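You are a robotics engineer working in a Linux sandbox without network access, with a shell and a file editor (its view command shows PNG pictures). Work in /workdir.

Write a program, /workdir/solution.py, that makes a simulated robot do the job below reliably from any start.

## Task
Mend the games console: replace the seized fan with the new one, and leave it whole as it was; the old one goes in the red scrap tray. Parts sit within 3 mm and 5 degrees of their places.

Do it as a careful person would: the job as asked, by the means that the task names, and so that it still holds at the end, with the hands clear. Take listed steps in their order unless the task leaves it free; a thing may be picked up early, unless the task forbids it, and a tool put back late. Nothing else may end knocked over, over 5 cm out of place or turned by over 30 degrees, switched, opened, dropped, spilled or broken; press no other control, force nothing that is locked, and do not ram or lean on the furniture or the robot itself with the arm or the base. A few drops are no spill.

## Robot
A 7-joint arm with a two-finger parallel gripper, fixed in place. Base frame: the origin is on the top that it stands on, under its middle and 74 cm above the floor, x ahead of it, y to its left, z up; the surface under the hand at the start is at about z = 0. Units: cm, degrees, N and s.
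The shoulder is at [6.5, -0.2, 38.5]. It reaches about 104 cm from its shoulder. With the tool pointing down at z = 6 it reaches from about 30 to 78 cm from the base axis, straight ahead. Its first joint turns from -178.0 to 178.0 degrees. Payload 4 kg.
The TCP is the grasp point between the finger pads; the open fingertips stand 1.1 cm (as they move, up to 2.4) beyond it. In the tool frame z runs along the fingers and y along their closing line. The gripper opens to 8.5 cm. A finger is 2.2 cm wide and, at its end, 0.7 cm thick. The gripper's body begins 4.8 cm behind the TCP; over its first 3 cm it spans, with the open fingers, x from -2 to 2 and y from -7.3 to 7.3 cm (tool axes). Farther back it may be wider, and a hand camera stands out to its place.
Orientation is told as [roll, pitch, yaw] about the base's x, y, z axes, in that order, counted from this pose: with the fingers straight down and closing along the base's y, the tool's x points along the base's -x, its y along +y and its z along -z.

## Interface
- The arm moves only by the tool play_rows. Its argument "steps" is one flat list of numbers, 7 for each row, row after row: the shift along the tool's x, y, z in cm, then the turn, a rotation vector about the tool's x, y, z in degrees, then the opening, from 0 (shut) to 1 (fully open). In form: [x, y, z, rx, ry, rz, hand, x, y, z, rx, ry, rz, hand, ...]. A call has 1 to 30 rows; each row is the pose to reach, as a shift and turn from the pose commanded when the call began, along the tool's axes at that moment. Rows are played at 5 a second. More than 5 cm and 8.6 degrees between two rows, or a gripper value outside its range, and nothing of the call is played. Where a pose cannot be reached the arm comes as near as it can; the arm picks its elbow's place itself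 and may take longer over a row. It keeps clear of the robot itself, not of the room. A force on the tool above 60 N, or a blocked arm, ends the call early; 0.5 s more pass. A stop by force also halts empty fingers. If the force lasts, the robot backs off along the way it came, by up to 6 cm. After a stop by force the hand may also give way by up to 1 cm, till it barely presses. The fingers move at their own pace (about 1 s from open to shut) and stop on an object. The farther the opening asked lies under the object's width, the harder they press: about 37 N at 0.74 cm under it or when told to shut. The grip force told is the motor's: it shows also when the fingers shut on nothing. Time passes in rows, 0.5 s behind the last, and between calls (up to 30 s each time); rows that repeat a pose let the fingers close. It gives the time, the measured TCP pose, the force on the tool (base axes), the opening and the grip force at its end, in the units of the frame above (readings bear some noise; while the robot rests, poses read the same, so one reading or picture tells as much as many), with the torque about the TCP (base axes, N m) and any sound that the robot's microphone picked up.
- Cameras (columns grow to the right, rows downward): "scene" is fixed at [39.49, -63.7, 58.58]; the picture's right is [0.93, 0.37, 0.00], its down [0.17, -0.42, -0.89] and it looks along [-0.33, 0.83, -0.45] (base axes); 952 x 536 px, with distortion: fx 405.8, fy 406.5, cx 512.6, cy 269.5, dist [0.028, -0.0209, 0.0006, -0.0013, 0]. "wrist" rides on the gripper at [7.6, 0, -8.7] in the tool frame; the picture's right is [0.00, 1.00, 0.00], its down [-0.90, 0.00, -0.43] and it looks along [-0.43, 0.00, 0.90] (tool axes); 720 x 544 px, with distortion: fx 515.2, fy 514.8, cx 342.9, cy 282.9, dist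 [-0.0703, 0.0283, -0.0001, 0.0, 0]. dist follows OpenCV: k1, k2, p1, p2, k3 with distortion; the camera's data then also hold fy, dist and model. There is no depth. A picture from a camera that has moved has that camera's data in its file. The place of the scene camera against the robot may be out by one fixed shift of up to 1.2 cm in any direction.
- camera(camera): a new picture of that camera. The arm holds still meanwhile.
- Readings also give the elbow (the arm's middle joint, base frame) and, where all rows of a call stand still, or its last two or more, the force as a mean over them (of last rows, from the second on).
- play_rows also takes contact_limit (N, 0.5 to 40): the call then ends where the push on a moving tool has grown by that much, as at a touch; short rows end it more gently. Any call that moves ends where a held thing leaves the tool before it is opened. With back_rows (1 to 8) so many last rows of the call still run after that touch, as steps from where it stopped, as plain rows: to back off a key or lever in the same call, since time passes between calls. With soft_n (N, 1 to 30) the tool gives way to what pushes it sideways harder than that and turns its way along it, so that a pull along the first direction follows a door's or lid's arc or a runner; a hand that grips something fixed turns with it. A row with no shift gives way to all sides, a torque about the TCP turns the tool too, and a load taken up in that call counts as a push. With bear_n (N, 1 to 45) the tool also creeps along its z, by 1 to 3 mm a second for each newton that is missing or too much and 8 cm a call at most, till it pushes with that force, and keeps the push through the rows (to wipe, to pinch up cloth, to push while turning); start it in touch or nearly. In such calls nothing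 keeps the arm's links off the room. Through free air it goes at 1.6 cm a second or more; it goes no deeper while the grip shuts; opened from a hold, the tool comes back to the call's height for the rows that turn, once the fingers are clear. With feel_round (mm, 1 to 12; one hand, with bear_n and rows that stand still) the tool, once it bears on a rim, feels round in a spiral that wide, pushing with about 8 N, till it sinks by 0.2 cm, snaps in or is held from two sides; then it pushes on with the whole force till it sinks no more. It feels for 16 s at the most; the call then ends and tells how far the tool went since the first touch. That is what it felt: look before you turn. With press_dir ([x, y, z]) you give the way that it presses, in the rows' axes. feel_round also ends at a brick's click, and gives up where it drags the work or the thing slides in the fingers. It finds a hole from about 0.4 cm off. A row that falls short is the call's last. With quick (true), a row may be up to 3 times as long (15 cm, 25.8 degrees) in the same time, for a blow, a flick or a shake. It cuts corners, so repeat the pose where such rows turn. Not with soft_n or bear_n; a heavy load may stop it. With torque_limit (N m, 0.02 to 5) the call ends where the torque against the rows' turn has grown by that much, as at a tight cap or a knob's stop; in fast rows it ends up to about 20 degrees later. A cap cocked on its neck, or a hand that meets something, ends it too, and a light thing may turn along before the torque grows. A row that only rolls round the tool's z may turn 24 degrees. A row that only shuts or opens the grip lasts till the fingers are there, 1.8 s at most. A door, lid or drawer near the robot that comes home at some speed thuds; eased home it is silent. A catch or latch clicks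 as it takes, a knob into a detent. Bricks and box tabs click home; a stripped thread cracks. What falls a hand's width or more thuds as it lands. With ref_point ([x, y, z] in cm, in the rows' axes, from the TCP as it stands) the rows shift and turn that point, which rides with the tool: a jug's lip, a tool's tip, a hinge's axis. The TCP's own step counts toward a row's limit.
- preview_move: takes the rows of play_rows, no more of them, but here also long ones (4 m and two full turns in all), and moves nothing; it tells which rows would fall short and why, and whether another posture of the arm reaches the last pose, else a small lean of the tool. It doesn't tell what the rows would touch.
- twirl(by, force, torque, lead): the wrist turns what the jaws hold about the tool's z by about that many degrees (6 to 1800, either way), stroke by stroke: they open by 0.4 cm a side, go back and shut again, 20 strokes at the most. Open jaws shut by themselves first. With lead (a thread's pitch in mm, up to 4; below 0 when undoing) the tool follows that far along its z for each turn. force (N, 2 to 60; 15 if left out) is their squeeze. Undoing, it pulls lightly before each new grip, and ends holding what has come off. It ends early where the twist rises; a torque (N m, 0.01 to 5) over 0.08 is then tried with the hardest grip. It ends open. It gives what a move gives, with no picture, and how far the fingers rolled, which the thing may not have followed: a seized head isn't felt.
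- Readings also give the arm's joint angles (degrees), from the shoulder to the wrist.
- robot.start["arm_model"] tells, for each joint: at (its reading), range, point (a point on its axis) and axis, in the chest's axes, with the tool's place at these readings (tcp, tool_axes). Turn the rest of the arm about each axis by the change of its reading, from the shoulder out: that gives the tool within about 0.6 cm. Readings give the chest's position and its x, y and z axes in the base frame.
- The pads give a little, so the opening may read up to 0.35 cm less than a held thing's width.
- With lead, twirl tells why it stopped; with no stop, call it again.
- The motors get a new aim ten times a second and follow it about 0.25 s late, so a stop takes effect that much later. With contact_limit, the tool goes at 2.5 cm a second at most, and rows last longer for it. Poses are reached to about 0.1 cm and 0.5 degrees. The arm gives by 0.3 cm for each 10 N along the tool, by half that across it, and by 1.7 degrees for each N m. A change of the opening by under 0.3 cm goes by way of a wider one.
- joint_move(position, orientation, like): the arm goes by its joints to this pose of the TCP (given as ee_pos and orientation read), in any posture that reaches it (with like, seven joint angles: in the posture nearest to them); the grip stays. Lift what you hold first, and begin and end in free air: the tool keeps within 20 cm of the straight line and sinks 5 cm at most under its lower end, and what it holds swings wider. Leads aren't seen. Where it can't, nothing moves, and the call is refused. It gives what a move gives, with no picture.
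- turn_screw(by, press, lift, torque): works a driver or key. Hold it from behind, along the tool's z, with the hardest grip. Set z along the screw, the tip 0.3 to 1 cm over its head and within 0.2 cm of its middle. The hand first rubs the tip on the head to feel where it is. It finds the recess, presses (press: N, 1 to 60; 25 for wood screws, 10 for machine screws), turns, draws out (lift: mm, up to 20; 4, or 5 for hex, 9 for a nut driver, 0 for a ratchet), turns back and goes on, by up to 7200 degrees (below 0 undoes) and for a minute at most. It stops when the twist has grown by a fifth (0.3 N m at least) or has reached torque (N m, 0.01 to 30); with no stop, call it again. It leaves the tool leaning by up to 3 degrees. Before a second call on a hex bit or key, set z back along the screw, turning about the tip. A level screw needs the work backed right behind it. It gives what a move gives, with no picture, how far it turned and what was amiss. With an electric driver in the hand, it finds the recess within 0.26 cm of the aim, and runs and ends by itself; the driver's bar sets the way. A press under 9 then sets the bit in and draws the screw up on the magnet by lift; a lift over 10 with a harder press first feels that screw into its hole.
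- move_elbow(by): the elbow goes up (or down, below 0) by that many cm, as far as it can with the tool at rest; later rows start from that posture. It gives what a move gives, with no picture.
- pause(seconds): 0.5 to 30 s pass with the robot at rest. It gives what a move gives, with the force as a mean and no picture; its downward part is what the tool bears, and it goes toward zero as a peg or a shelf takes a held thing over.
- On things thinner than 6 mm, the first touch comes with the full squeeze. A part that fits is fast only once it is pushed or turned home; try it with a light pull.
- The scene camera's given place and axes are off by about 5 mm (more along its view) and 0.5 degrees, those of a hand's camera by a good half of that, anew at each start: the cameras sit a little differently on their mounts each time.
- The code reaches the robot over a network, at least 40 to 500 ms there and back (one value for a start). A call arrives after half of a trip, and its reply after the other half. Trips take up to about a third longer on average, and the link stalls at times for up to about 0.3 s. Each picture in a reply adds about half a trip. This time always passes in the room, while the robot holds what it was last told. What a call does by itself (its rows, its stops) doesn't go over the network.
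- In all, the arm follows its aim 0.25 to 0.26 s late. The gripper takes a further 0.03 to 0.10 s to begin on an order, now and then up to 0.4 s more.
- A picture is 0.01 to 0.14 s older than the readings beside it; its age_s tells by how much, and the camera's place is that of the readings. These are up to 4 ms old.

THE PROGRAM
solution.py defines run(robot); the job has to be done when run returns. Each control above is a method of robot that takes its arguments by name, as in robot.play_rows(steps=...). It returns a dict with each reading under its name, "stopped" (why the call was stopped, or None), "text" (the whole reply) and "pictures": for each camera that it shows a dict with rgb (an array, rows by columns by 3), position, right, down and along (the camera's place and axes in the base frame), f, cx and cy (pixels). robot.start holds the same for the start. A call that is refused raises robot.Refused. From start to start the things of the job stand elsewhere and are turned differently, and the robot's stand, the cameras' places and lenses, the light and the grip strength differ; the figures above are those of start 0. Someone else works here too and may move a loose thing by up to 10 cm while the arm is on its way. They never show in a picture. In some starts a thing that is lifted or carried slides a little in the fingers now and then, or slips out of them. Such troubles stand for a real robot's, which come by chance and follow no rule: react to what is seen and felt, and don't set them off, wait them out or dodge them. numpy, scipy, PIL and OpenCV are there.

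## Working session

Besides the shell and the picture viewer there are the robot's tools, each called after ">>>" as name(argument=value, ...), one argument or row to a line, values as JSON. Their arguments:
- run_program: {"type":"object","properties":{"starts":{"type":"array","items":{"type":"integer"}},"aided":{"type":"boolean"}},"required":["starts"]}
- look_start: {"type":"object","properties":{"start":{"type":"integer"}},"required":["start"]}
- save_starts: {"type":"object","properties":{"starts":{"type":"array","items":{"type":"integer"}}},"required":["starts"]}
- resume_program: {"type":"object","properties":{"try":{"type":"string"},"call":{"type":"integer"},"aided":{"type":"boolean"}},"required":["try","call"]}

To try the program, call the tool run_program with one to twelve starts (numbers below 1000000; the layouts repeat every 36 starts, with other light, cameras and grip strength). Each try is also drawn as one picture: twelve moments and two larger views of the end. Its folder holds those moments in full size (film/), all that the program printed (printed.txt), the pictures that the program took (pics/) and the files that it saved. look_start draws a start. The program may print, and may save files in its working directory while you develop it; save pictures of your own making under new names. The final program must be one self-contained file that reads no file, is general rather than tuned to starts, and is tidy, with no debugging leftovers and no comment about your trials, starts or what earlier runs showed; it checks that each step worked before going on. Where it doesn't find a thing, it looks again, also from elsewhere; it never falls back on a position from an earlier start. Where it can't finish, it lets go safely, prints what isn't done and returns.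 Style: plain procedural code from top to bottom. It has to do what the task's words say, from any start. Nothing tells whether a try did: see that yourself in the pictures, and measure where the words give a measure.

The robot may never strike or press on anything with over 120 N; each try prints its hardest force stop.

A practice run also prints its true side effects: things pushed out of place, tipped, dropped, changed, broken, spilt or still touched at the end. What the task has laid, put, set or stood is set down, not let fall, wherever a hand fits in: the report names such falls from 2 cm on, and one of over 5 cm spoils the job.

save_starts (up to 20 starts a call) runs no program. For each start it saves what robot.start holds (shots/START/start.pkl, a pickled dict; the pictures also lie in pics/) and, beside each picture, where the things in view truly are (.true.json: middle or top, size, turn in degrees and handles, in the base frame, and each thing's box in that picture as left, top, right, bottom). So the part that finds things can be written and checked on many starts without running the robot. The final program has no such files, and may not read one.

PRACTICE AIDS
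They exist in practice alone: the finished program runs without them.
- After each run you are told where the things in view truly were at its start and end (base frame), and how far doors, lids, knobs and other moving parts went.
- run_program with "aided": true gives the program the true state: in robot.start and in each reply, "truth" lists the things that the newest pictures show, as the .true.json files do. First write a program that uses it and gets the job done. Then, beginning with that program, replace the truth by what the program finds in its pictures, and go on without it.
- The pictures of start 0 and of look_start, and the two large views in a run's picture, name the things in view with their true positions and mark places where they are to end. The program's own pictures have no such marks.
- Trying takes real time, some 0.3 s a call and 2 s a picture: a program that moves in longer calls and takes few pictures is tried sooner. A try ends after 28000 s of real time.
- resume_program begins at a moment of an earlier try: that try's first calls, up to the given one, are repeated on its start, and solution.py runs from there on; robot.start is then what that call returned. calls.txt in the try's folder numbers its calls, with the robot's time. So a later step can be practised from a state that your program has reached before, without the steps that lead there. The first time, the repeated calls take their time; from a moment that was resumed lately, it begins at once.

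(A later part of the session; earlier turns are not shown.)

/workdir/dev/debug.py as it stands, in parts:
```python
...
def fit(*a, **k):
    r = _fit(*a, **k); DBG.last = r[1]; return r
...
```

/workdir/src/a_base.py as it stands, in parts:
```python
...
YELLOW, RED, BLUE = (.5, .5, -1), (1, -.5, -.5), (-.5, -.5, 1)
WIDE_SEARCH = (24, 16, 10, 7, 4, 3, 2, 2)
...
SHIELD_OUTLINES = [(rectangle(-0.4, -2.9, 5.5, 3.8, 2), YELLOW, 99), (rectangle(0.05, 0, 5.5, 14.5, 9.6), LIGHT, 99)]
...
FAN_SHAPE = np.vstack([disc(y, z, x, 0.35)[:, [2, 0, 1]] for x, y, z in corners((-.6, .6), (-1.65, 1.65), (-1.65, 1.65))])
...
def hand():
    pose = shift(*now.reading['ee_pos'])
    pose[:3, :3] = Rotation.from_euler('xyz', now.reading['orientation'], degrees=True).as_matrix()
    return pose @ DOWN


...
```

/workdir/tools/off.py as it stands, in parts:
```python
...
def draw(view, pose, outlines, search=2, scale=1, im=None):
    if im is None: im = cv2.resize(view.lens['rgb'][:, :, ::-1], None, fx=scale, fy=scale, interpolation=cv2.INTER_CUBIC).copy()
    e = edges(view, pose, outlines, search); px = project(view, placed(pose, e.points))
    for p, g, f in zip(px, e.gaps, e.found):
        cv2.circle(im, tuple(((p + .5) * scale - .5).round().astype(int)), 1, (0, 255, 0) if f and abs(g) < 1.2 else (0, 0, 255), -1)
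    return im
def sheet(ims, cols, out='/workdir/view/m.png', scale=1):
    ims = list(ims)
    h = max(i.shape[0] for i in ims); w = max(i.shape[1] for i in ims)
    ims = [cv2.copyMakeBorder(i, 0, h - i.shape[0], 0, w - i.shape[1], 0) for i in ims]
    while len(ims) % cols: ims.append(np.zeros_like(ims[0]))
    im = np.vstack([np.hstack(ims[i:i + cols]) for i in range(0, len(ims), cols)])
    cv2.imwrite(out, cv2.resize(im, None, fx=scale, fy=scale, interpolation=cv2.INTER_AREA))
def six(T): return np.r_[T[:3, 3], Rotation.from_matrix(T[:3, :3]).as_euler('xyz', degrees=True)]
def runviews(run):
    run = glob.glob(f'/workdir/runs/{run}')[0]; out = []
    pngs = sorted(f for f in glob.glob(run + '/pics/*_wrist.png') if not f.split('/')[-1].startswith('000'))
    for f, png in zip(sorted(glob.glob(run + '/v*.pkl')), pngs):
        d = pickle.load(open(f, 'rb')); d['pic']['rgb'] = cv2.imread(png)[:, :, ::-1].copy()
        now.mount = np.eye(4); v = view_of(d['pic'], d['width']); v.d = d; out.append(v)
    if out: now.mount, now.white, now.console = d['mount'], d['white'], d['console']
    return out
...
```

```bash
cd /workdir; cut -c1-200 runs/021_start1/log.txt | sed 's/play_ //' | tail -n +14
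```

```text
        46.2 [26.91, 43.06, 12.12] [0.0, 0.3, -15.4] F [0.2, 0.4, 0.2] w 8.53 J [ 49  47 -23  99  27  39  78]  
        50.6 [25.89, 42.78, 12.15] [0.1, 0.0, -115.0] F [-0.3, -0.4, -0.2] w 8.53 J [ 66  44   2 101  -2  35   2]  
        55.2 [25.86, 43.6, 12.0] [0.0, 0.1, 144.6] F [0.1, 0.1, -0.5] w 8.53 J [ 84  47  29 100 -32  41 -73]  
[ 55.2] examine_fan new fan -> (True, '[ 24.72  -1.26   1.98  -0.13   0.06 -95.95] share 0.16 v12', ([26.0, 43.3, 2.0], 174.0, 0))
        61.0 [27.87, 65.95, 14.07] [-1.0, 7.2, -96.1] F [-0.4, -0.2, 0.2] w 5.04 J [70 62  0 52 -3 58 15]  
        61.9 [27.87, 67.17, 14.33] [0.0, 8.3, -90.4] F [0.0, 0.4, 0.2] w 5.04 J [70 63 -2 50 -2 59 20]  
[ 61.9] confirm lid -> [-0.01 -0.   -0.01  0.06  0.12  0.01] share 0.94 v13
        63.2 [27.91, 67.45, 12.52] [0.4, 8.1, -89.8] F [-0.6, 0.4, 1.6] w 5.04 J [70 65 -1 50 -1 58 20]  
        64.6 [27.85, 67.52, 10.92] [-0.1, 8.2, -89.9] F [0.4, 0.7, -0.1] w 5.04 J [70 66 -2 50 -2 56 20]  
        65.7 [27.85, 67.68, 10.18] [0.2, 8.1, -90.3] F [0.9, -0.3, -0.6] w 5.04 J [70 67 -1 49 -1 56 20]  
[ 65.7] confirm lid -> [ 0.03 -0.   -0.    0.07  0.11  0.03] share 0.93 v14
        67.6 [27.81, 67.66, 10.2] [0.1, 8.1, -90.2] F [-1.2, 1.4, 1.4] w 3.43 J [70 67 -1 49 -1 56 20]  
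[ 67.6] take lid -> (array([ 0.02, -0.06,  0.08, -0.04, -0.01,  0.1 ]), 3.43)
        71.4 [8.87, 67.69, 9.5] [0.1, 8.1, -90.2] F [0.7, 0.1, -0.8] w 3.43 J [88 63  1 62 -2 48  4]  heard: pop
[ 71.4] check_hold -> True [  0.02 -18.92  -0.68   0.03   0.09  -0.01] share 0.93 v15 slide [-0.02 -0.09  0.1  -0.08  0.01  0.05]
        72.7 [8.76, 67.71, 9.02] [0.1, 8.0, -90.2] F [0.5, -0.5, -1.1] w 3.43 J [88 63  1 62 -2 47  3]  
        74.1 [8.79, 67.75, 7.64] [0.1, 8.0, -90.3] F [-0.4, -0.5, -1.2] w 3.43 J [88 64  1 61 -2 46  3]  
        75.8 [8.79, 67.8, 6.97] [0.1, 8.1, -90.2] F [0.3, 1.2, 1.2] w 3.43 J [88 65  1 61 -2 46  3] stopped in row 5: the force on the tool changed by as much as was asked; the commanded pose no
        77.4 [8.78, 67.79, 6.96] [0.1, 8.1, -90.2] F [0.3, 0.9, -0.3] w 5.05 J [88 65  1 61 -2 46  3]  
        78.5 [8.92, 67.06, 10.91] [0.1, 8.1, -90.2] F [0.6, -0.4, -0.7] w 5.05 J [88 61  1 63 -2 48  3]  
[ 78.5] set_down -> [  0.  -19.   -3.2   0.    0.    0. ]
        81.0 [27.1, 67.26, 12.08] [-0.4, 7.8, -90.3] F [0.0, 0.5, 0.1] w 1.82 J [70 65 -2 50 -1 57 19]  
[ 81.0] confirm shield -> [ 0.01  0.01  0.06  0.18  0.12 -0.02] share 0.95 v16
        82.5 [27.48, 67.28, 10.63] [0.5, 7.9, -90.1] F [0.9, -0.1, -0.4] w 1.82 J [71 66 -2 51  0 55 19]  
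        84.1 [27.45, 67.5, 9.01] [0.1, 8.2, -90.2] F [-0.1, 0.3, 0.0] w 1.82 J [70 68 -2 51 -1 54 19]  
        85.2 [27.4, 67.74, 8.26] [0.1, 8.2, -90.2] F [-1.1, -0.7, 0.0] w 1.82 J [70 69 -2 50  0 54 19]  
[ 85.2] confirm shield -> [ 0.03 -0.01  0.07  0.02  0.12  0.09] share 0.96 v17
        87.2 [27.36, 67.73, 8.26] [0.1, 8.2, -90.1] F [-1.5, -0.1, 0.2] w 0.18 J [70 69 -2 50 -1 54 19]  
[ 87.2] take shield -> (array([ 0.11, -0.01,  0.05, -0.09,  0.08,  0.06]), 0.18)
        91.1 [12.27, 47.81, 6.08] [0.1, 8.2, -90.2] F [-0.2, -0.9, -1.1] w 0.18 J [ 81  50  -1 108  -2  14  10]  
[ 91.1] check_hold -> True [ 20.   -14.97  -2.14   0.08   0.19  -0.11] share 0.96 v18 slide [ 0.13 -0.08  0.02 -0.01  0.01 -0.04]
        92.5 [12.28, 47.79, 5.62] [0.1, 8.2, -90.2] F [0.3, -0.1, -1.3] w 0.18 J [ 81  50  -1 108  -2  13  10]  
        93.8 [12.34, 47.83, 4.27] [0.1, 7.7, -89.9] F [0.0, 0.1, -1.5] w 0.18 J [ 81  52  -1 108  -1  13  10]  
        95.4 [12.2, 47.85, 3.71] [0.0, 8.0, -89.9] F [-0.7, -0.6, 0.0] w 0.18 J [ 81  53  -1 108  -1  12  10] stopped in row 5: the force on the tool changed by as much as was asked; the command
        96.8 [12.22, 47.86, 3.73] [0.1, 7.9, -89.9] F [0.4, 0.5, 0.5] w 1.81 J [ 81  53  -1 108  -1  12  10]  
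        97.9 [12.16, 47.36, 7.75] [0.1, 7.9, -89.8] F [-0.4, -0.2, 0.1] w 1.81 J [ 81  47  -1 109  -1  16  10]  
[ 97.9] set_down -> [ 20.  -15.   -4.6   0.    0.    0. ]
       101.4 [27.51, 61.72, 10.1] [0.1, 0.0, -90.2] F [-0.6, 0.2, 0.1] w 5.62 J [70 64 -1 55  1 60 18]  
       102.5 [27.35, 61.74, 8.26] [-0.2, -0.2, -90.3] F [-0.3, -0.2, -0.3] w 5.62 J [70 66 -1 55  1 59 18]  
       104.0 [27.33, 61.83, 6.84] [0.1, 0.1, -90.2] F [0.1, -0.6, -0.5] w 5.62 J [70 67 -1 55  1 57 18]  
       105.8 [27.49, 61.79, 6.07] [0.1, 0.1, -90.2] F [0.4, -0.1, 1.0] w 5.62 J [70 68 -1 55  1 57 18]  
       107.4 [27.35, 61.82, 6.14] [0.0, 0.1, -90.2] F [-0.7, -0.1, 0.6] w 4.01 J [70 68 -1 55  1 57 18]  
[107.4] take seized fan -> (array([ 0.02, -0.02, -0.04, -0.  ,  0.1 ,  0.06]), 4.01)
       110.9 [35.86, 48.06, 24.57] [0.1, -0.2, -121.4] F [0.3, 0.6, -0.2] w 4.01 J [61 42  6 74 -4 64  4]  
[110.9] locate_tray tray -> [ 18.98   9.08   0.     0.     0.   179.96]
       114.3 [36.31, 49.16, 7.73] [-0.4, 0.1, 179.7] F [0.2, -0.6, 0.6] w 4.01 J [ 68  58  18  78 -22  46 -43]  
[114.3] check_hold -> True [ 18.8    8.89   4.92  -0.75  -0.44 -90.02] share 0.95 v20 slide [ 0.06 -0.02 -0.11 -0.35  0.54  0.13]
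       115.6 [36.48, 48.94, 7.27] [0.4, 0.4, 179.7] F [0.9, 1.1, -0.2] w 4.01 J [ 68  59  19  78 -22  47 -43]  
       116.9 [36.41, 49.09, 5.97] [0.4, 0.4, 179.7] F [-0.3, 0.4, 0.0] w 4.01 J [ 68  60  18  78 -22  46 -43]  
       118.6 [36.52, 48.98, 5.14] [0.4, 0.4, 179.7] F [0.0, -0.2, 0.9] w 4.01 J [ 68  61  18  78 -22  45 -43] stopped in row 5: the force on the tool changed by as much as was asked; the command
       120.0 [36.52, 48.98, 5.13] [0.4, 0.4, 179.7] F [0.5, -0.1, 0.1] w 5.64 J [ 68  61  18  78 -22  45 -43]  
       121.3 [36.46, 49.05, 9.15] [0.4, 0.5, 179.7] F [-0.3, -0.3, 0.0] w 5.64 J [ 68  57  19  78 -21  48 -44]  
[121.3] set_down -> [ 18.98   9.08   2.4    0.     0.   -90.04]
       124.0 [35.77, 47.69, 24.59] [0.3, -0.1, -122.0] F [0.4, 0.7, 0.6] w 8.5 J [61 42  6 75 -4 63  3]  
[124.0] locate_tray tray -> [ 18.97   9.09   0.     0.     0.   179.96]
       127.7 [25.99, 43.37, 8.83] [-0.3, -0.1, 173.9] F [-0.2, 0.2, -0.1] w 5.58 J [ 77  49  18 101 -25  34 -49]  
[127.7] confirm new fan -> [ 24.71  -1.34   1.89  -0.17  -0.79 -95.74] share 0.95 v22
       129.2 [26.05, 43.24, 6.65] [-0.2, -0.8, 174.0] F [-0.6, -0.1, 0.1] w 5.58 J [ 75  51  16 101 -26  32 -48]  
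       130.6 [25.94, 43.32, 5.49] [-0.2, -0.8, 174.5] F [-0.6, -0.2, -1.0] w 5.58 J [ 75  53  16 101 -27  30 -47]  
       131.9 [26.02, 43.24, 4.53] [-0.2, -0.8, 174.0] F [0.1, -0.2, 0.5] w 5.58 J [ 74  54  15 101 -27  29 -47]  
       133.4 [26.03, 43.26, 4.58] [-0.3, -0.8, 174.0] F [0.7, 0.3, 1.8] w 3.98 J [ 74  54  15 101 -27  29 -47]  
[133.4] take new fan -> (array([ 0.01,  0.02,  0.01,  0.13, -0.01,  0.12]), 3.98)
[133.4] take_fan new fan -> final
       138.0 [27.32, 61.91, 9.44] [0.2, -0.2, -90.4] F [0.4, -1.0, 0.1] w 3.98 J [70 66 -3 54  4 60 17]  
[138.0] check_hold -> True [ 6.2   0.06  6.74  0.6   0.09 -0.09] share 0.91 v23 slide [ 0.11 -0.09  0.    0.4  -0.29  0.17]
       139.3 [27.35, 61.9, 9.14] [-0.5, -0.1, -90.5] F [-0.3, 0.0, 0.0] w 3.98 J [69 66 -4 54  4 60 17]  
[139.3] check_hold -> True [ 6.19  0.04  6.46 -0.24 -0.43 -0.13] share 0.91 v24 slide [ 0.07 -0.07  0.02  0.26  0.33  0.23]
       140.5 [27.29, 61.89, 8.79] [-0.5, -0.1, -89.9] F [-0.4, 0.3, -0.8] w 3.98 J [69 66 -4 54  4 60 17]  
[140.5] check_hold -> True [ 6.2   0.04  6.08  0.06 -0.99  0.28] share 0.91 v25 slide [ 0.04 -0.11 -0.01  0.56  0.89  0.03]
       141.8 [27.23, 61.86, 8.46] [-0.4, 1.0, -90.4] F [-0.3, 0.5, 0.4] w 3.98 J [70 66 -2 56  2 57 18]  
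       143.4 [27.26, 61.67, 7.64] [-0.4, 1.0, -90.4] F [-1.1, 0.1, 0.1] w 3.98 J [70 66 -2 57  2 56 18]  
       145.2 [27.26, 61.75, 6.6] [-0.3, 0.7, -90.0] F [1.0, -0.5, 0.7] w 3.98 J [70 67 -2 56  2 56 18] stopped in row 6: the force on the tool changed by as much as was asked; the commanded pose
       147.9 [27.27, 61.73, 5.99] [-0.5, 1.0, -90.1] F [1.0, -1.8, 7.0] w 3.98 J [70 68 -2 57  2 55 18]  
[147.9] press -> ((6, 10), np.float64(-0.12185679735747446))
[147.9] insert -> [ 0.1   0.02 -0.12  0.06  0.11  0.08]
       149.9 [27.27, 61.73, 6.0] [-0.5, 0.9, -90.1] F [-0.3, -0.2, 0.0] w 5.6 J [70 68 -2 56  2 55 18]  
       151.2 [27.32, 61.44, 9.48] [-0.5, 0.9, -90.1] F [0.3, -0.5, -0.1] w 5.6 J [69 64 -3 57  2 58 18]  
[151.2] check_home new fan -> [6.2 0.  3.4 0.  0.  0. ] share 0.82 v26
       154.3 [12.36, 47.2, 7.81] [0.0, 7.8, -90.3] F [0.0, 0.6, 1.0] w 1.78 J [ 80  47  -2 109   2  16   7]  
[154.3] confirm shield -> [ 19.95 -15.04  -4.51   0.17   0.15   0.16] share 0.96 v27
       155.7 [12.18, 47.49, 5.77] [0.3, 8.0, -89.7] F [-0.3, -0.7, 0.1] w 1.78 J [ 81  50  -2 109   2  13   7]  
       157.0 [12.33, 47.56, 4.49] [0.3, 8.1, -89.7] F [-0.1, -0.7, -0.7] w 1.78 J [ 80  52  -2 108   2  12   7]  
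       158.1 [12.29, 47.72, 3.74] [0.0, 8.5, -90.3] F [-0.1, 0.6, 0.1] w 1.78 J [ 80  53  -2 108   2  11   6]  
[158.1] confirm shield -> [ 19.94 -15.02  -4.49  -0.05   0.21   0.2 ] share 0.95 v28
       160.1 [12.28, 47.71, 3.77] [0.0, 8.5, -90.2] F [-0.8, -0.4, 3.4] w 0.2 J [ 80  53  -2 108   2  11   6]  
[160.1] take shield -> (array([-0.02, -0.04, -0.04, -0.09,  0.29,  0.25]), 0.2)
       164.0 [27.44, 67.6, 10.45] [0.0, 8.4, -90.3] F [-0.2, -0.3, -0.5] w 0.2 J [70 67 -4 50  1 55 18]  
[164.0] check_hold -> True [ 0.1   0.24  2.22  1.06 -0.56  0.  ] share 0.90 v29 slide [-0.05 -0.03 -0.01  1.03  0.95  0.32]
       165.4 [27.21, 67.43, 10.14] [-1.1, 8.7, -90.4] F [0.2, -0.9, -1.5] w 0.2 J [69 67 -5 51  1 54 19]  
[165.4] check_hold -> True [-0.01 -0.18  1.99 -1.02  0.6  -0.18] share 0.95 v30 slide [-0.17 -0.14  0.05  0.08  0.1  -0.07]
       166.7 [27.34, 67.57, 9.79] [0.0, 8.3, -90.3] F [-0.3, -0.3, -1.7] w 0.2 J [70 67 -4 50  1 55 18]  
[166.7] check_hold -> True [ 0.03  0.02  1.51 -0.01  0.07 -0.19] share 0.95 v31 slide [-0.05 -0.06 -0.06 -0.    0.23 -0.03]
       168.0 [27.33, 67.58, 9.57] [0.0, 8.3, -89.8] F [-0.1, 0.1, -0.6] w 0.2 J [70 67 -4 50  1 54 18]  
       169.6 [27.26, 67.59, 8.62] [0.0, 8.3, -89.8] F [0.2, 0.3, -1.1] w 0.2 J [70 68 -4 50  2 54 18]  
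       170.9 [27.25, 67.61, 8.35] [0.0, 8.3, -89.8] F [0.3, -0.5, -0.2] w 0.2 J [70 68 -4 50  2 53 18] stopped in row 3: the force on the tool changed by as much as was asked; the commanded pose
[170.9] insert -> [-0.04 -0.06  0.   -0.03 -0.05  0.21]
       172.2 [27.28, 67.58, 8.34] [0.0, 8.3, -90.3] F [0.0, -0.4, 0.1] w 1.8 J [70 68 -4 50  1 53 18]  
       173.6 [27.11, 67.07, 12.36] [0.0, 8.4, -90.3] F [-1.1, -0.5, 0.3] w 1.8 J [70 64 -4 52  2 56 18]  
[173.6] check_home shield -> [ 0.03 -0.01  0.07  0.02  0.12  0.09] share 0.95 v32
       176.8 [8.92, 67.12, 10.94] [0.0, 8.3, -89.8] F [-0.2, 0.9, 0.5] w 5.01 J [86 61 -2 63  2 48  2]  
[176.8] confirm lid -> [ -0.08 -19.02  -3.22   0.02   0.19  -0.07] share 0.93 v33
       178.1 [8.92, 67.47, 9.15] [0.3, 7.9, -90.3] F [-0.7, 0.3, -0.7] w 5.01 J [86 63 -2 62  2 47  1]  
       179.4 [8.8, 67.47, 7.93] [0.0, 8.2, -90.3] F [-0.7, 0.6, -0.2] w 5.01 J [86 64 -2 62  2 46  1]  
       180.7 [8.91, 67.9, 7.08] [0.0, 8.2, -90.4] F [0.5, -1.3, 0.2] w 5.01 J [86 65 -2 61  2 46  1]  
[180.7] confirm lid -> [ -0.09 -19.03  -3.18   0.06   0.11  -0.01] share 0.93 v34
       182.6 [8.86, 67.9, 7.16] [0.0, 8.3, -90.3] F [0.4, 1.6, 0.2] w 3.41 J [86 65 -2 61  2 46  1]  
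[182.6] take lid -> (array([ 0.11,  0.02, -0.05,  0.04,  0.19,  0.16]), 3.41)
       186.4 [27.91, 67.61, 12.42] [0.0, 8.3, -90.3] F [0.5, 0.5, -1.5] w 3.41 J [69 66 -6 49  3 58 18]  
[186.4] check_hold -> True [ 0.18  0.13  2.06  0.09 -0.03 -0.07] share 0.93 v35 slide [ 0.12 -0.09 -0.07  0.07  0.33  0.1 ]
       187.7 [27.74, 67.82, 12.34] [0.0, 8.3, -89.8] F [-0.2, 0.8, -2.0] w 3.41 J [69 66 -6 48  3 58 18]  
[187.7] check_hold -> True [-0.04 -0.02  1.98  0.08 -0.01  0.44] share 0.93 v36 slide [ 0.11 -0.11 -0.07  0.06  0.31  0.11]
       189.0 [27.82, 67.67, 11.78] [-0.3, 8.6, -90.4] F [-0.2, 0.0, -1.5] w 3.41 J [69 66 -6 50  2 57 18]  
[189.0] check_hold -> True [ 0.02  0.01  1.47 -0.24  0.36 -0.11] share 0.93 v37 slide [ 0.08 -0.11 -0.02  0.04  0.24  0.11]
       190.2 [27.8, 67.68, 11.46] [0.0, 8.2, -90.4] F [0.1, -0.3, -1.9] w 3.41 J [69 66 -5 49  3 57 18]  
       191.8 [27.86, 67.81, 10.8] [0.0, 8.2, -90.4] F [0.0, 0.5, -1.4] w 3.41 J [69 67 -5 49  3 57 18]  
       193.2 [27.76, 67.73, 10.49] [0.1, 8.4, -90.0] F [-0.2, 0.1, 0.4] w 3.41 J [69 67 -6 50  3 56 18] stopped in row 3: the force on the tool changed by as much as was asked; the commanded pos
[193.2] insert -> [-0.04  0.02  0.18  0.08  0.05  0.2 ]
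       195.5 [27.82, 67.8, 10.44] [0.0, 8.2, -90.2] F [1.2, -2.3, 8.6] w 3.41 J [69 67 -6 49  3 56 18]  
[195.5] press -> ((12, 8), np.float64(0.12805788023393716))
       197.8 [27.79, 67.74, 10.34] [0.1, 8.6, -90.1] F [-0.3, -1.6, 12.9] w 3.41 J [69 67 -6 50  3 55 18]  heard: snap
[197.8] press -> ((16, 8), np.float64(0.029342384547593303))
       200.0 [27.8, 67.74, 10.34] [0.1, 8.6, -90.1] F [1.5, -0.9, 0.6] w 5.03 J [69 67 -6 50  3 55 18]  
       201.4 [27.65, 66.83, 12.84] [-0.1, 7.8, -90.1] F [-0.8, 0.2, 0.1] w 5.03 J [69 64 -6 51  3 58 18]  
[201.4] check_home lid -> [ 0.03 -0.   -0.    0.07  0.11  0.03] share 0.94 v38
The console is mended and closed; the seized fan is in the tray.
       203.7 [27.53, 66.73, 24.13] [-0.2, 7.7, -90.2] F [0.2, 0.1, -0.7] w 5.03 J [69 58 -6 44  3 71 17]  
```

View /workdir/runs/021_start1/film.png

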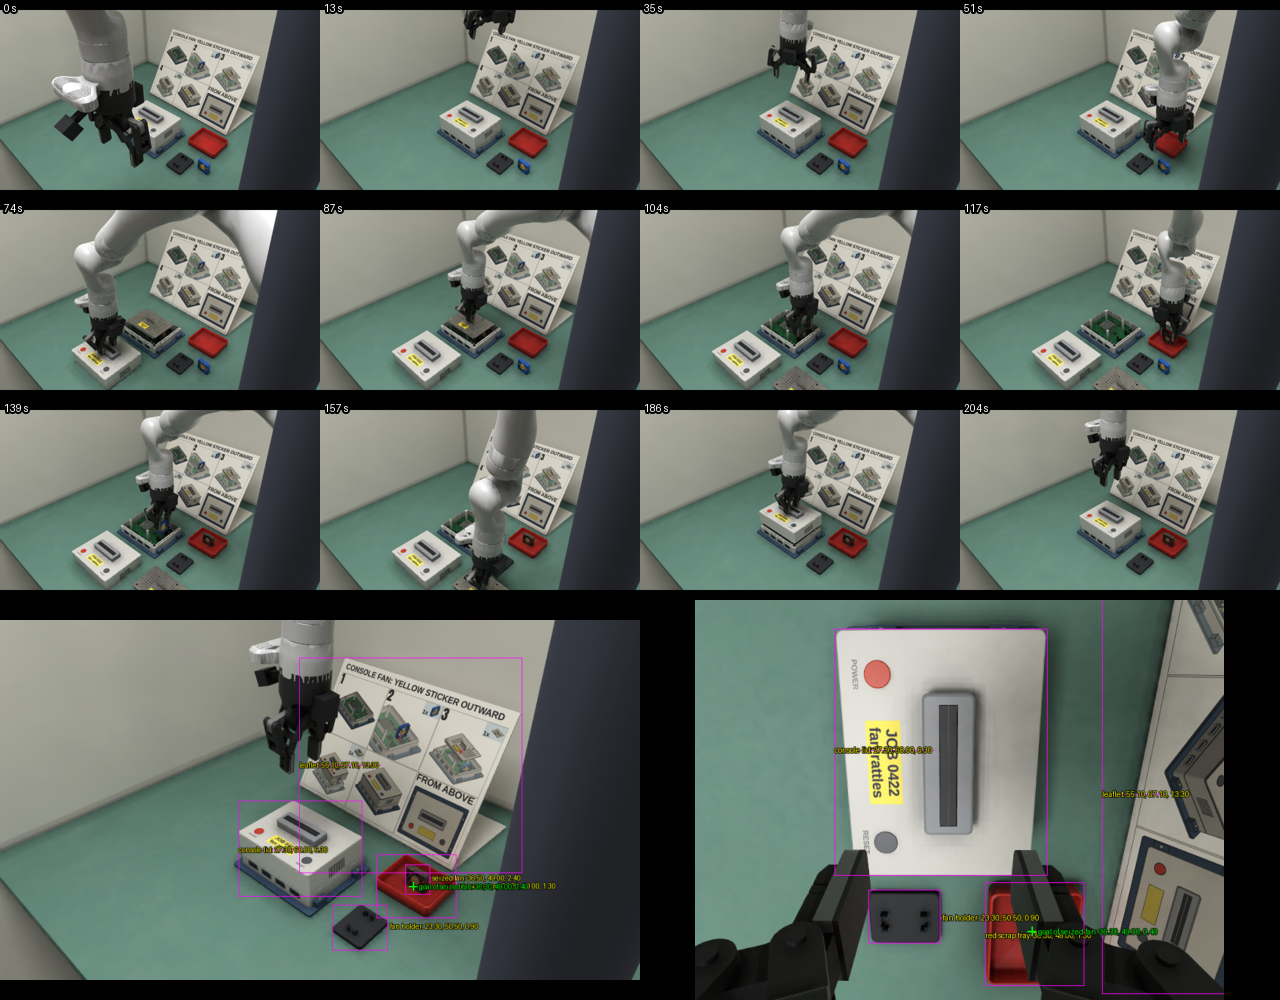

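```bash
cd /workdir; cat > /tmp/t6.py <<'E'
exec(open('/workdir/tools/off.py').read())
V=runviews('021_start1'); ims=[]
FO=[(FAN_SHAPE,BLUE,99)]
for n,O in ((29,SHIELD_OUTLINES),(30,SHIELD_OUTLINES),(23,FO),(25,FO)):
    v=V[n-1]; T=v.hand@v.d['in_hand']
    for S in ((8,5,3,2,2),(8,5,4,3,2,2,2),WIDE_SEARCH):
        p,s=fit(O,T,[v],(.5,.1,.5,1,5,1),S); print(n,six(inv(T)@p),round(s,2))
    ims.append(draw(v,p,O,scale=1.3) if O is not FO else draw(v,p,O,scale=3)[750:1457,560:1496])
sheet(ims,2)
E
python /tmp/t6.py
```

```text
29 [ 0.02  0.04  0.05  0.6  -0.   -0.3 ] 0.85
29 [ 0.01 -0.02 -0.   -0.04  0.14 -0.36] 0.93
29 [ 0.01 -0.02 -0.   -0.04  0.15 -0.36] 0.93
30 [-0.06 -0.16 -0.02 -0.99  0.74 -0.25] 0.96
30 [-0.06 -0.16 -0.02 -0.99  0.75 -0.25] 0.96
30 [-0.05 -0.16 -0.02 -0.98  0.73 -0.25] 0.96
23 [0.13 0.03 0.02 0.13 0.23 0.08] 0.92
23 [0.12 0.04 0.03 0.09 0.19 0.05] 0.92
23 [0.13 0.04 0.02 0.12 0.25 0.07] 0.92
25 [ 0.03 -0.07  0.04  0.47  0.25  0.14] 0.92
25 [ 0.04 -0.06  0.02  0.39  0.39  0.07] 0.92
25 [ 0.04 -0.06  0.02  0.39  0.43  0.07] 0.92
```

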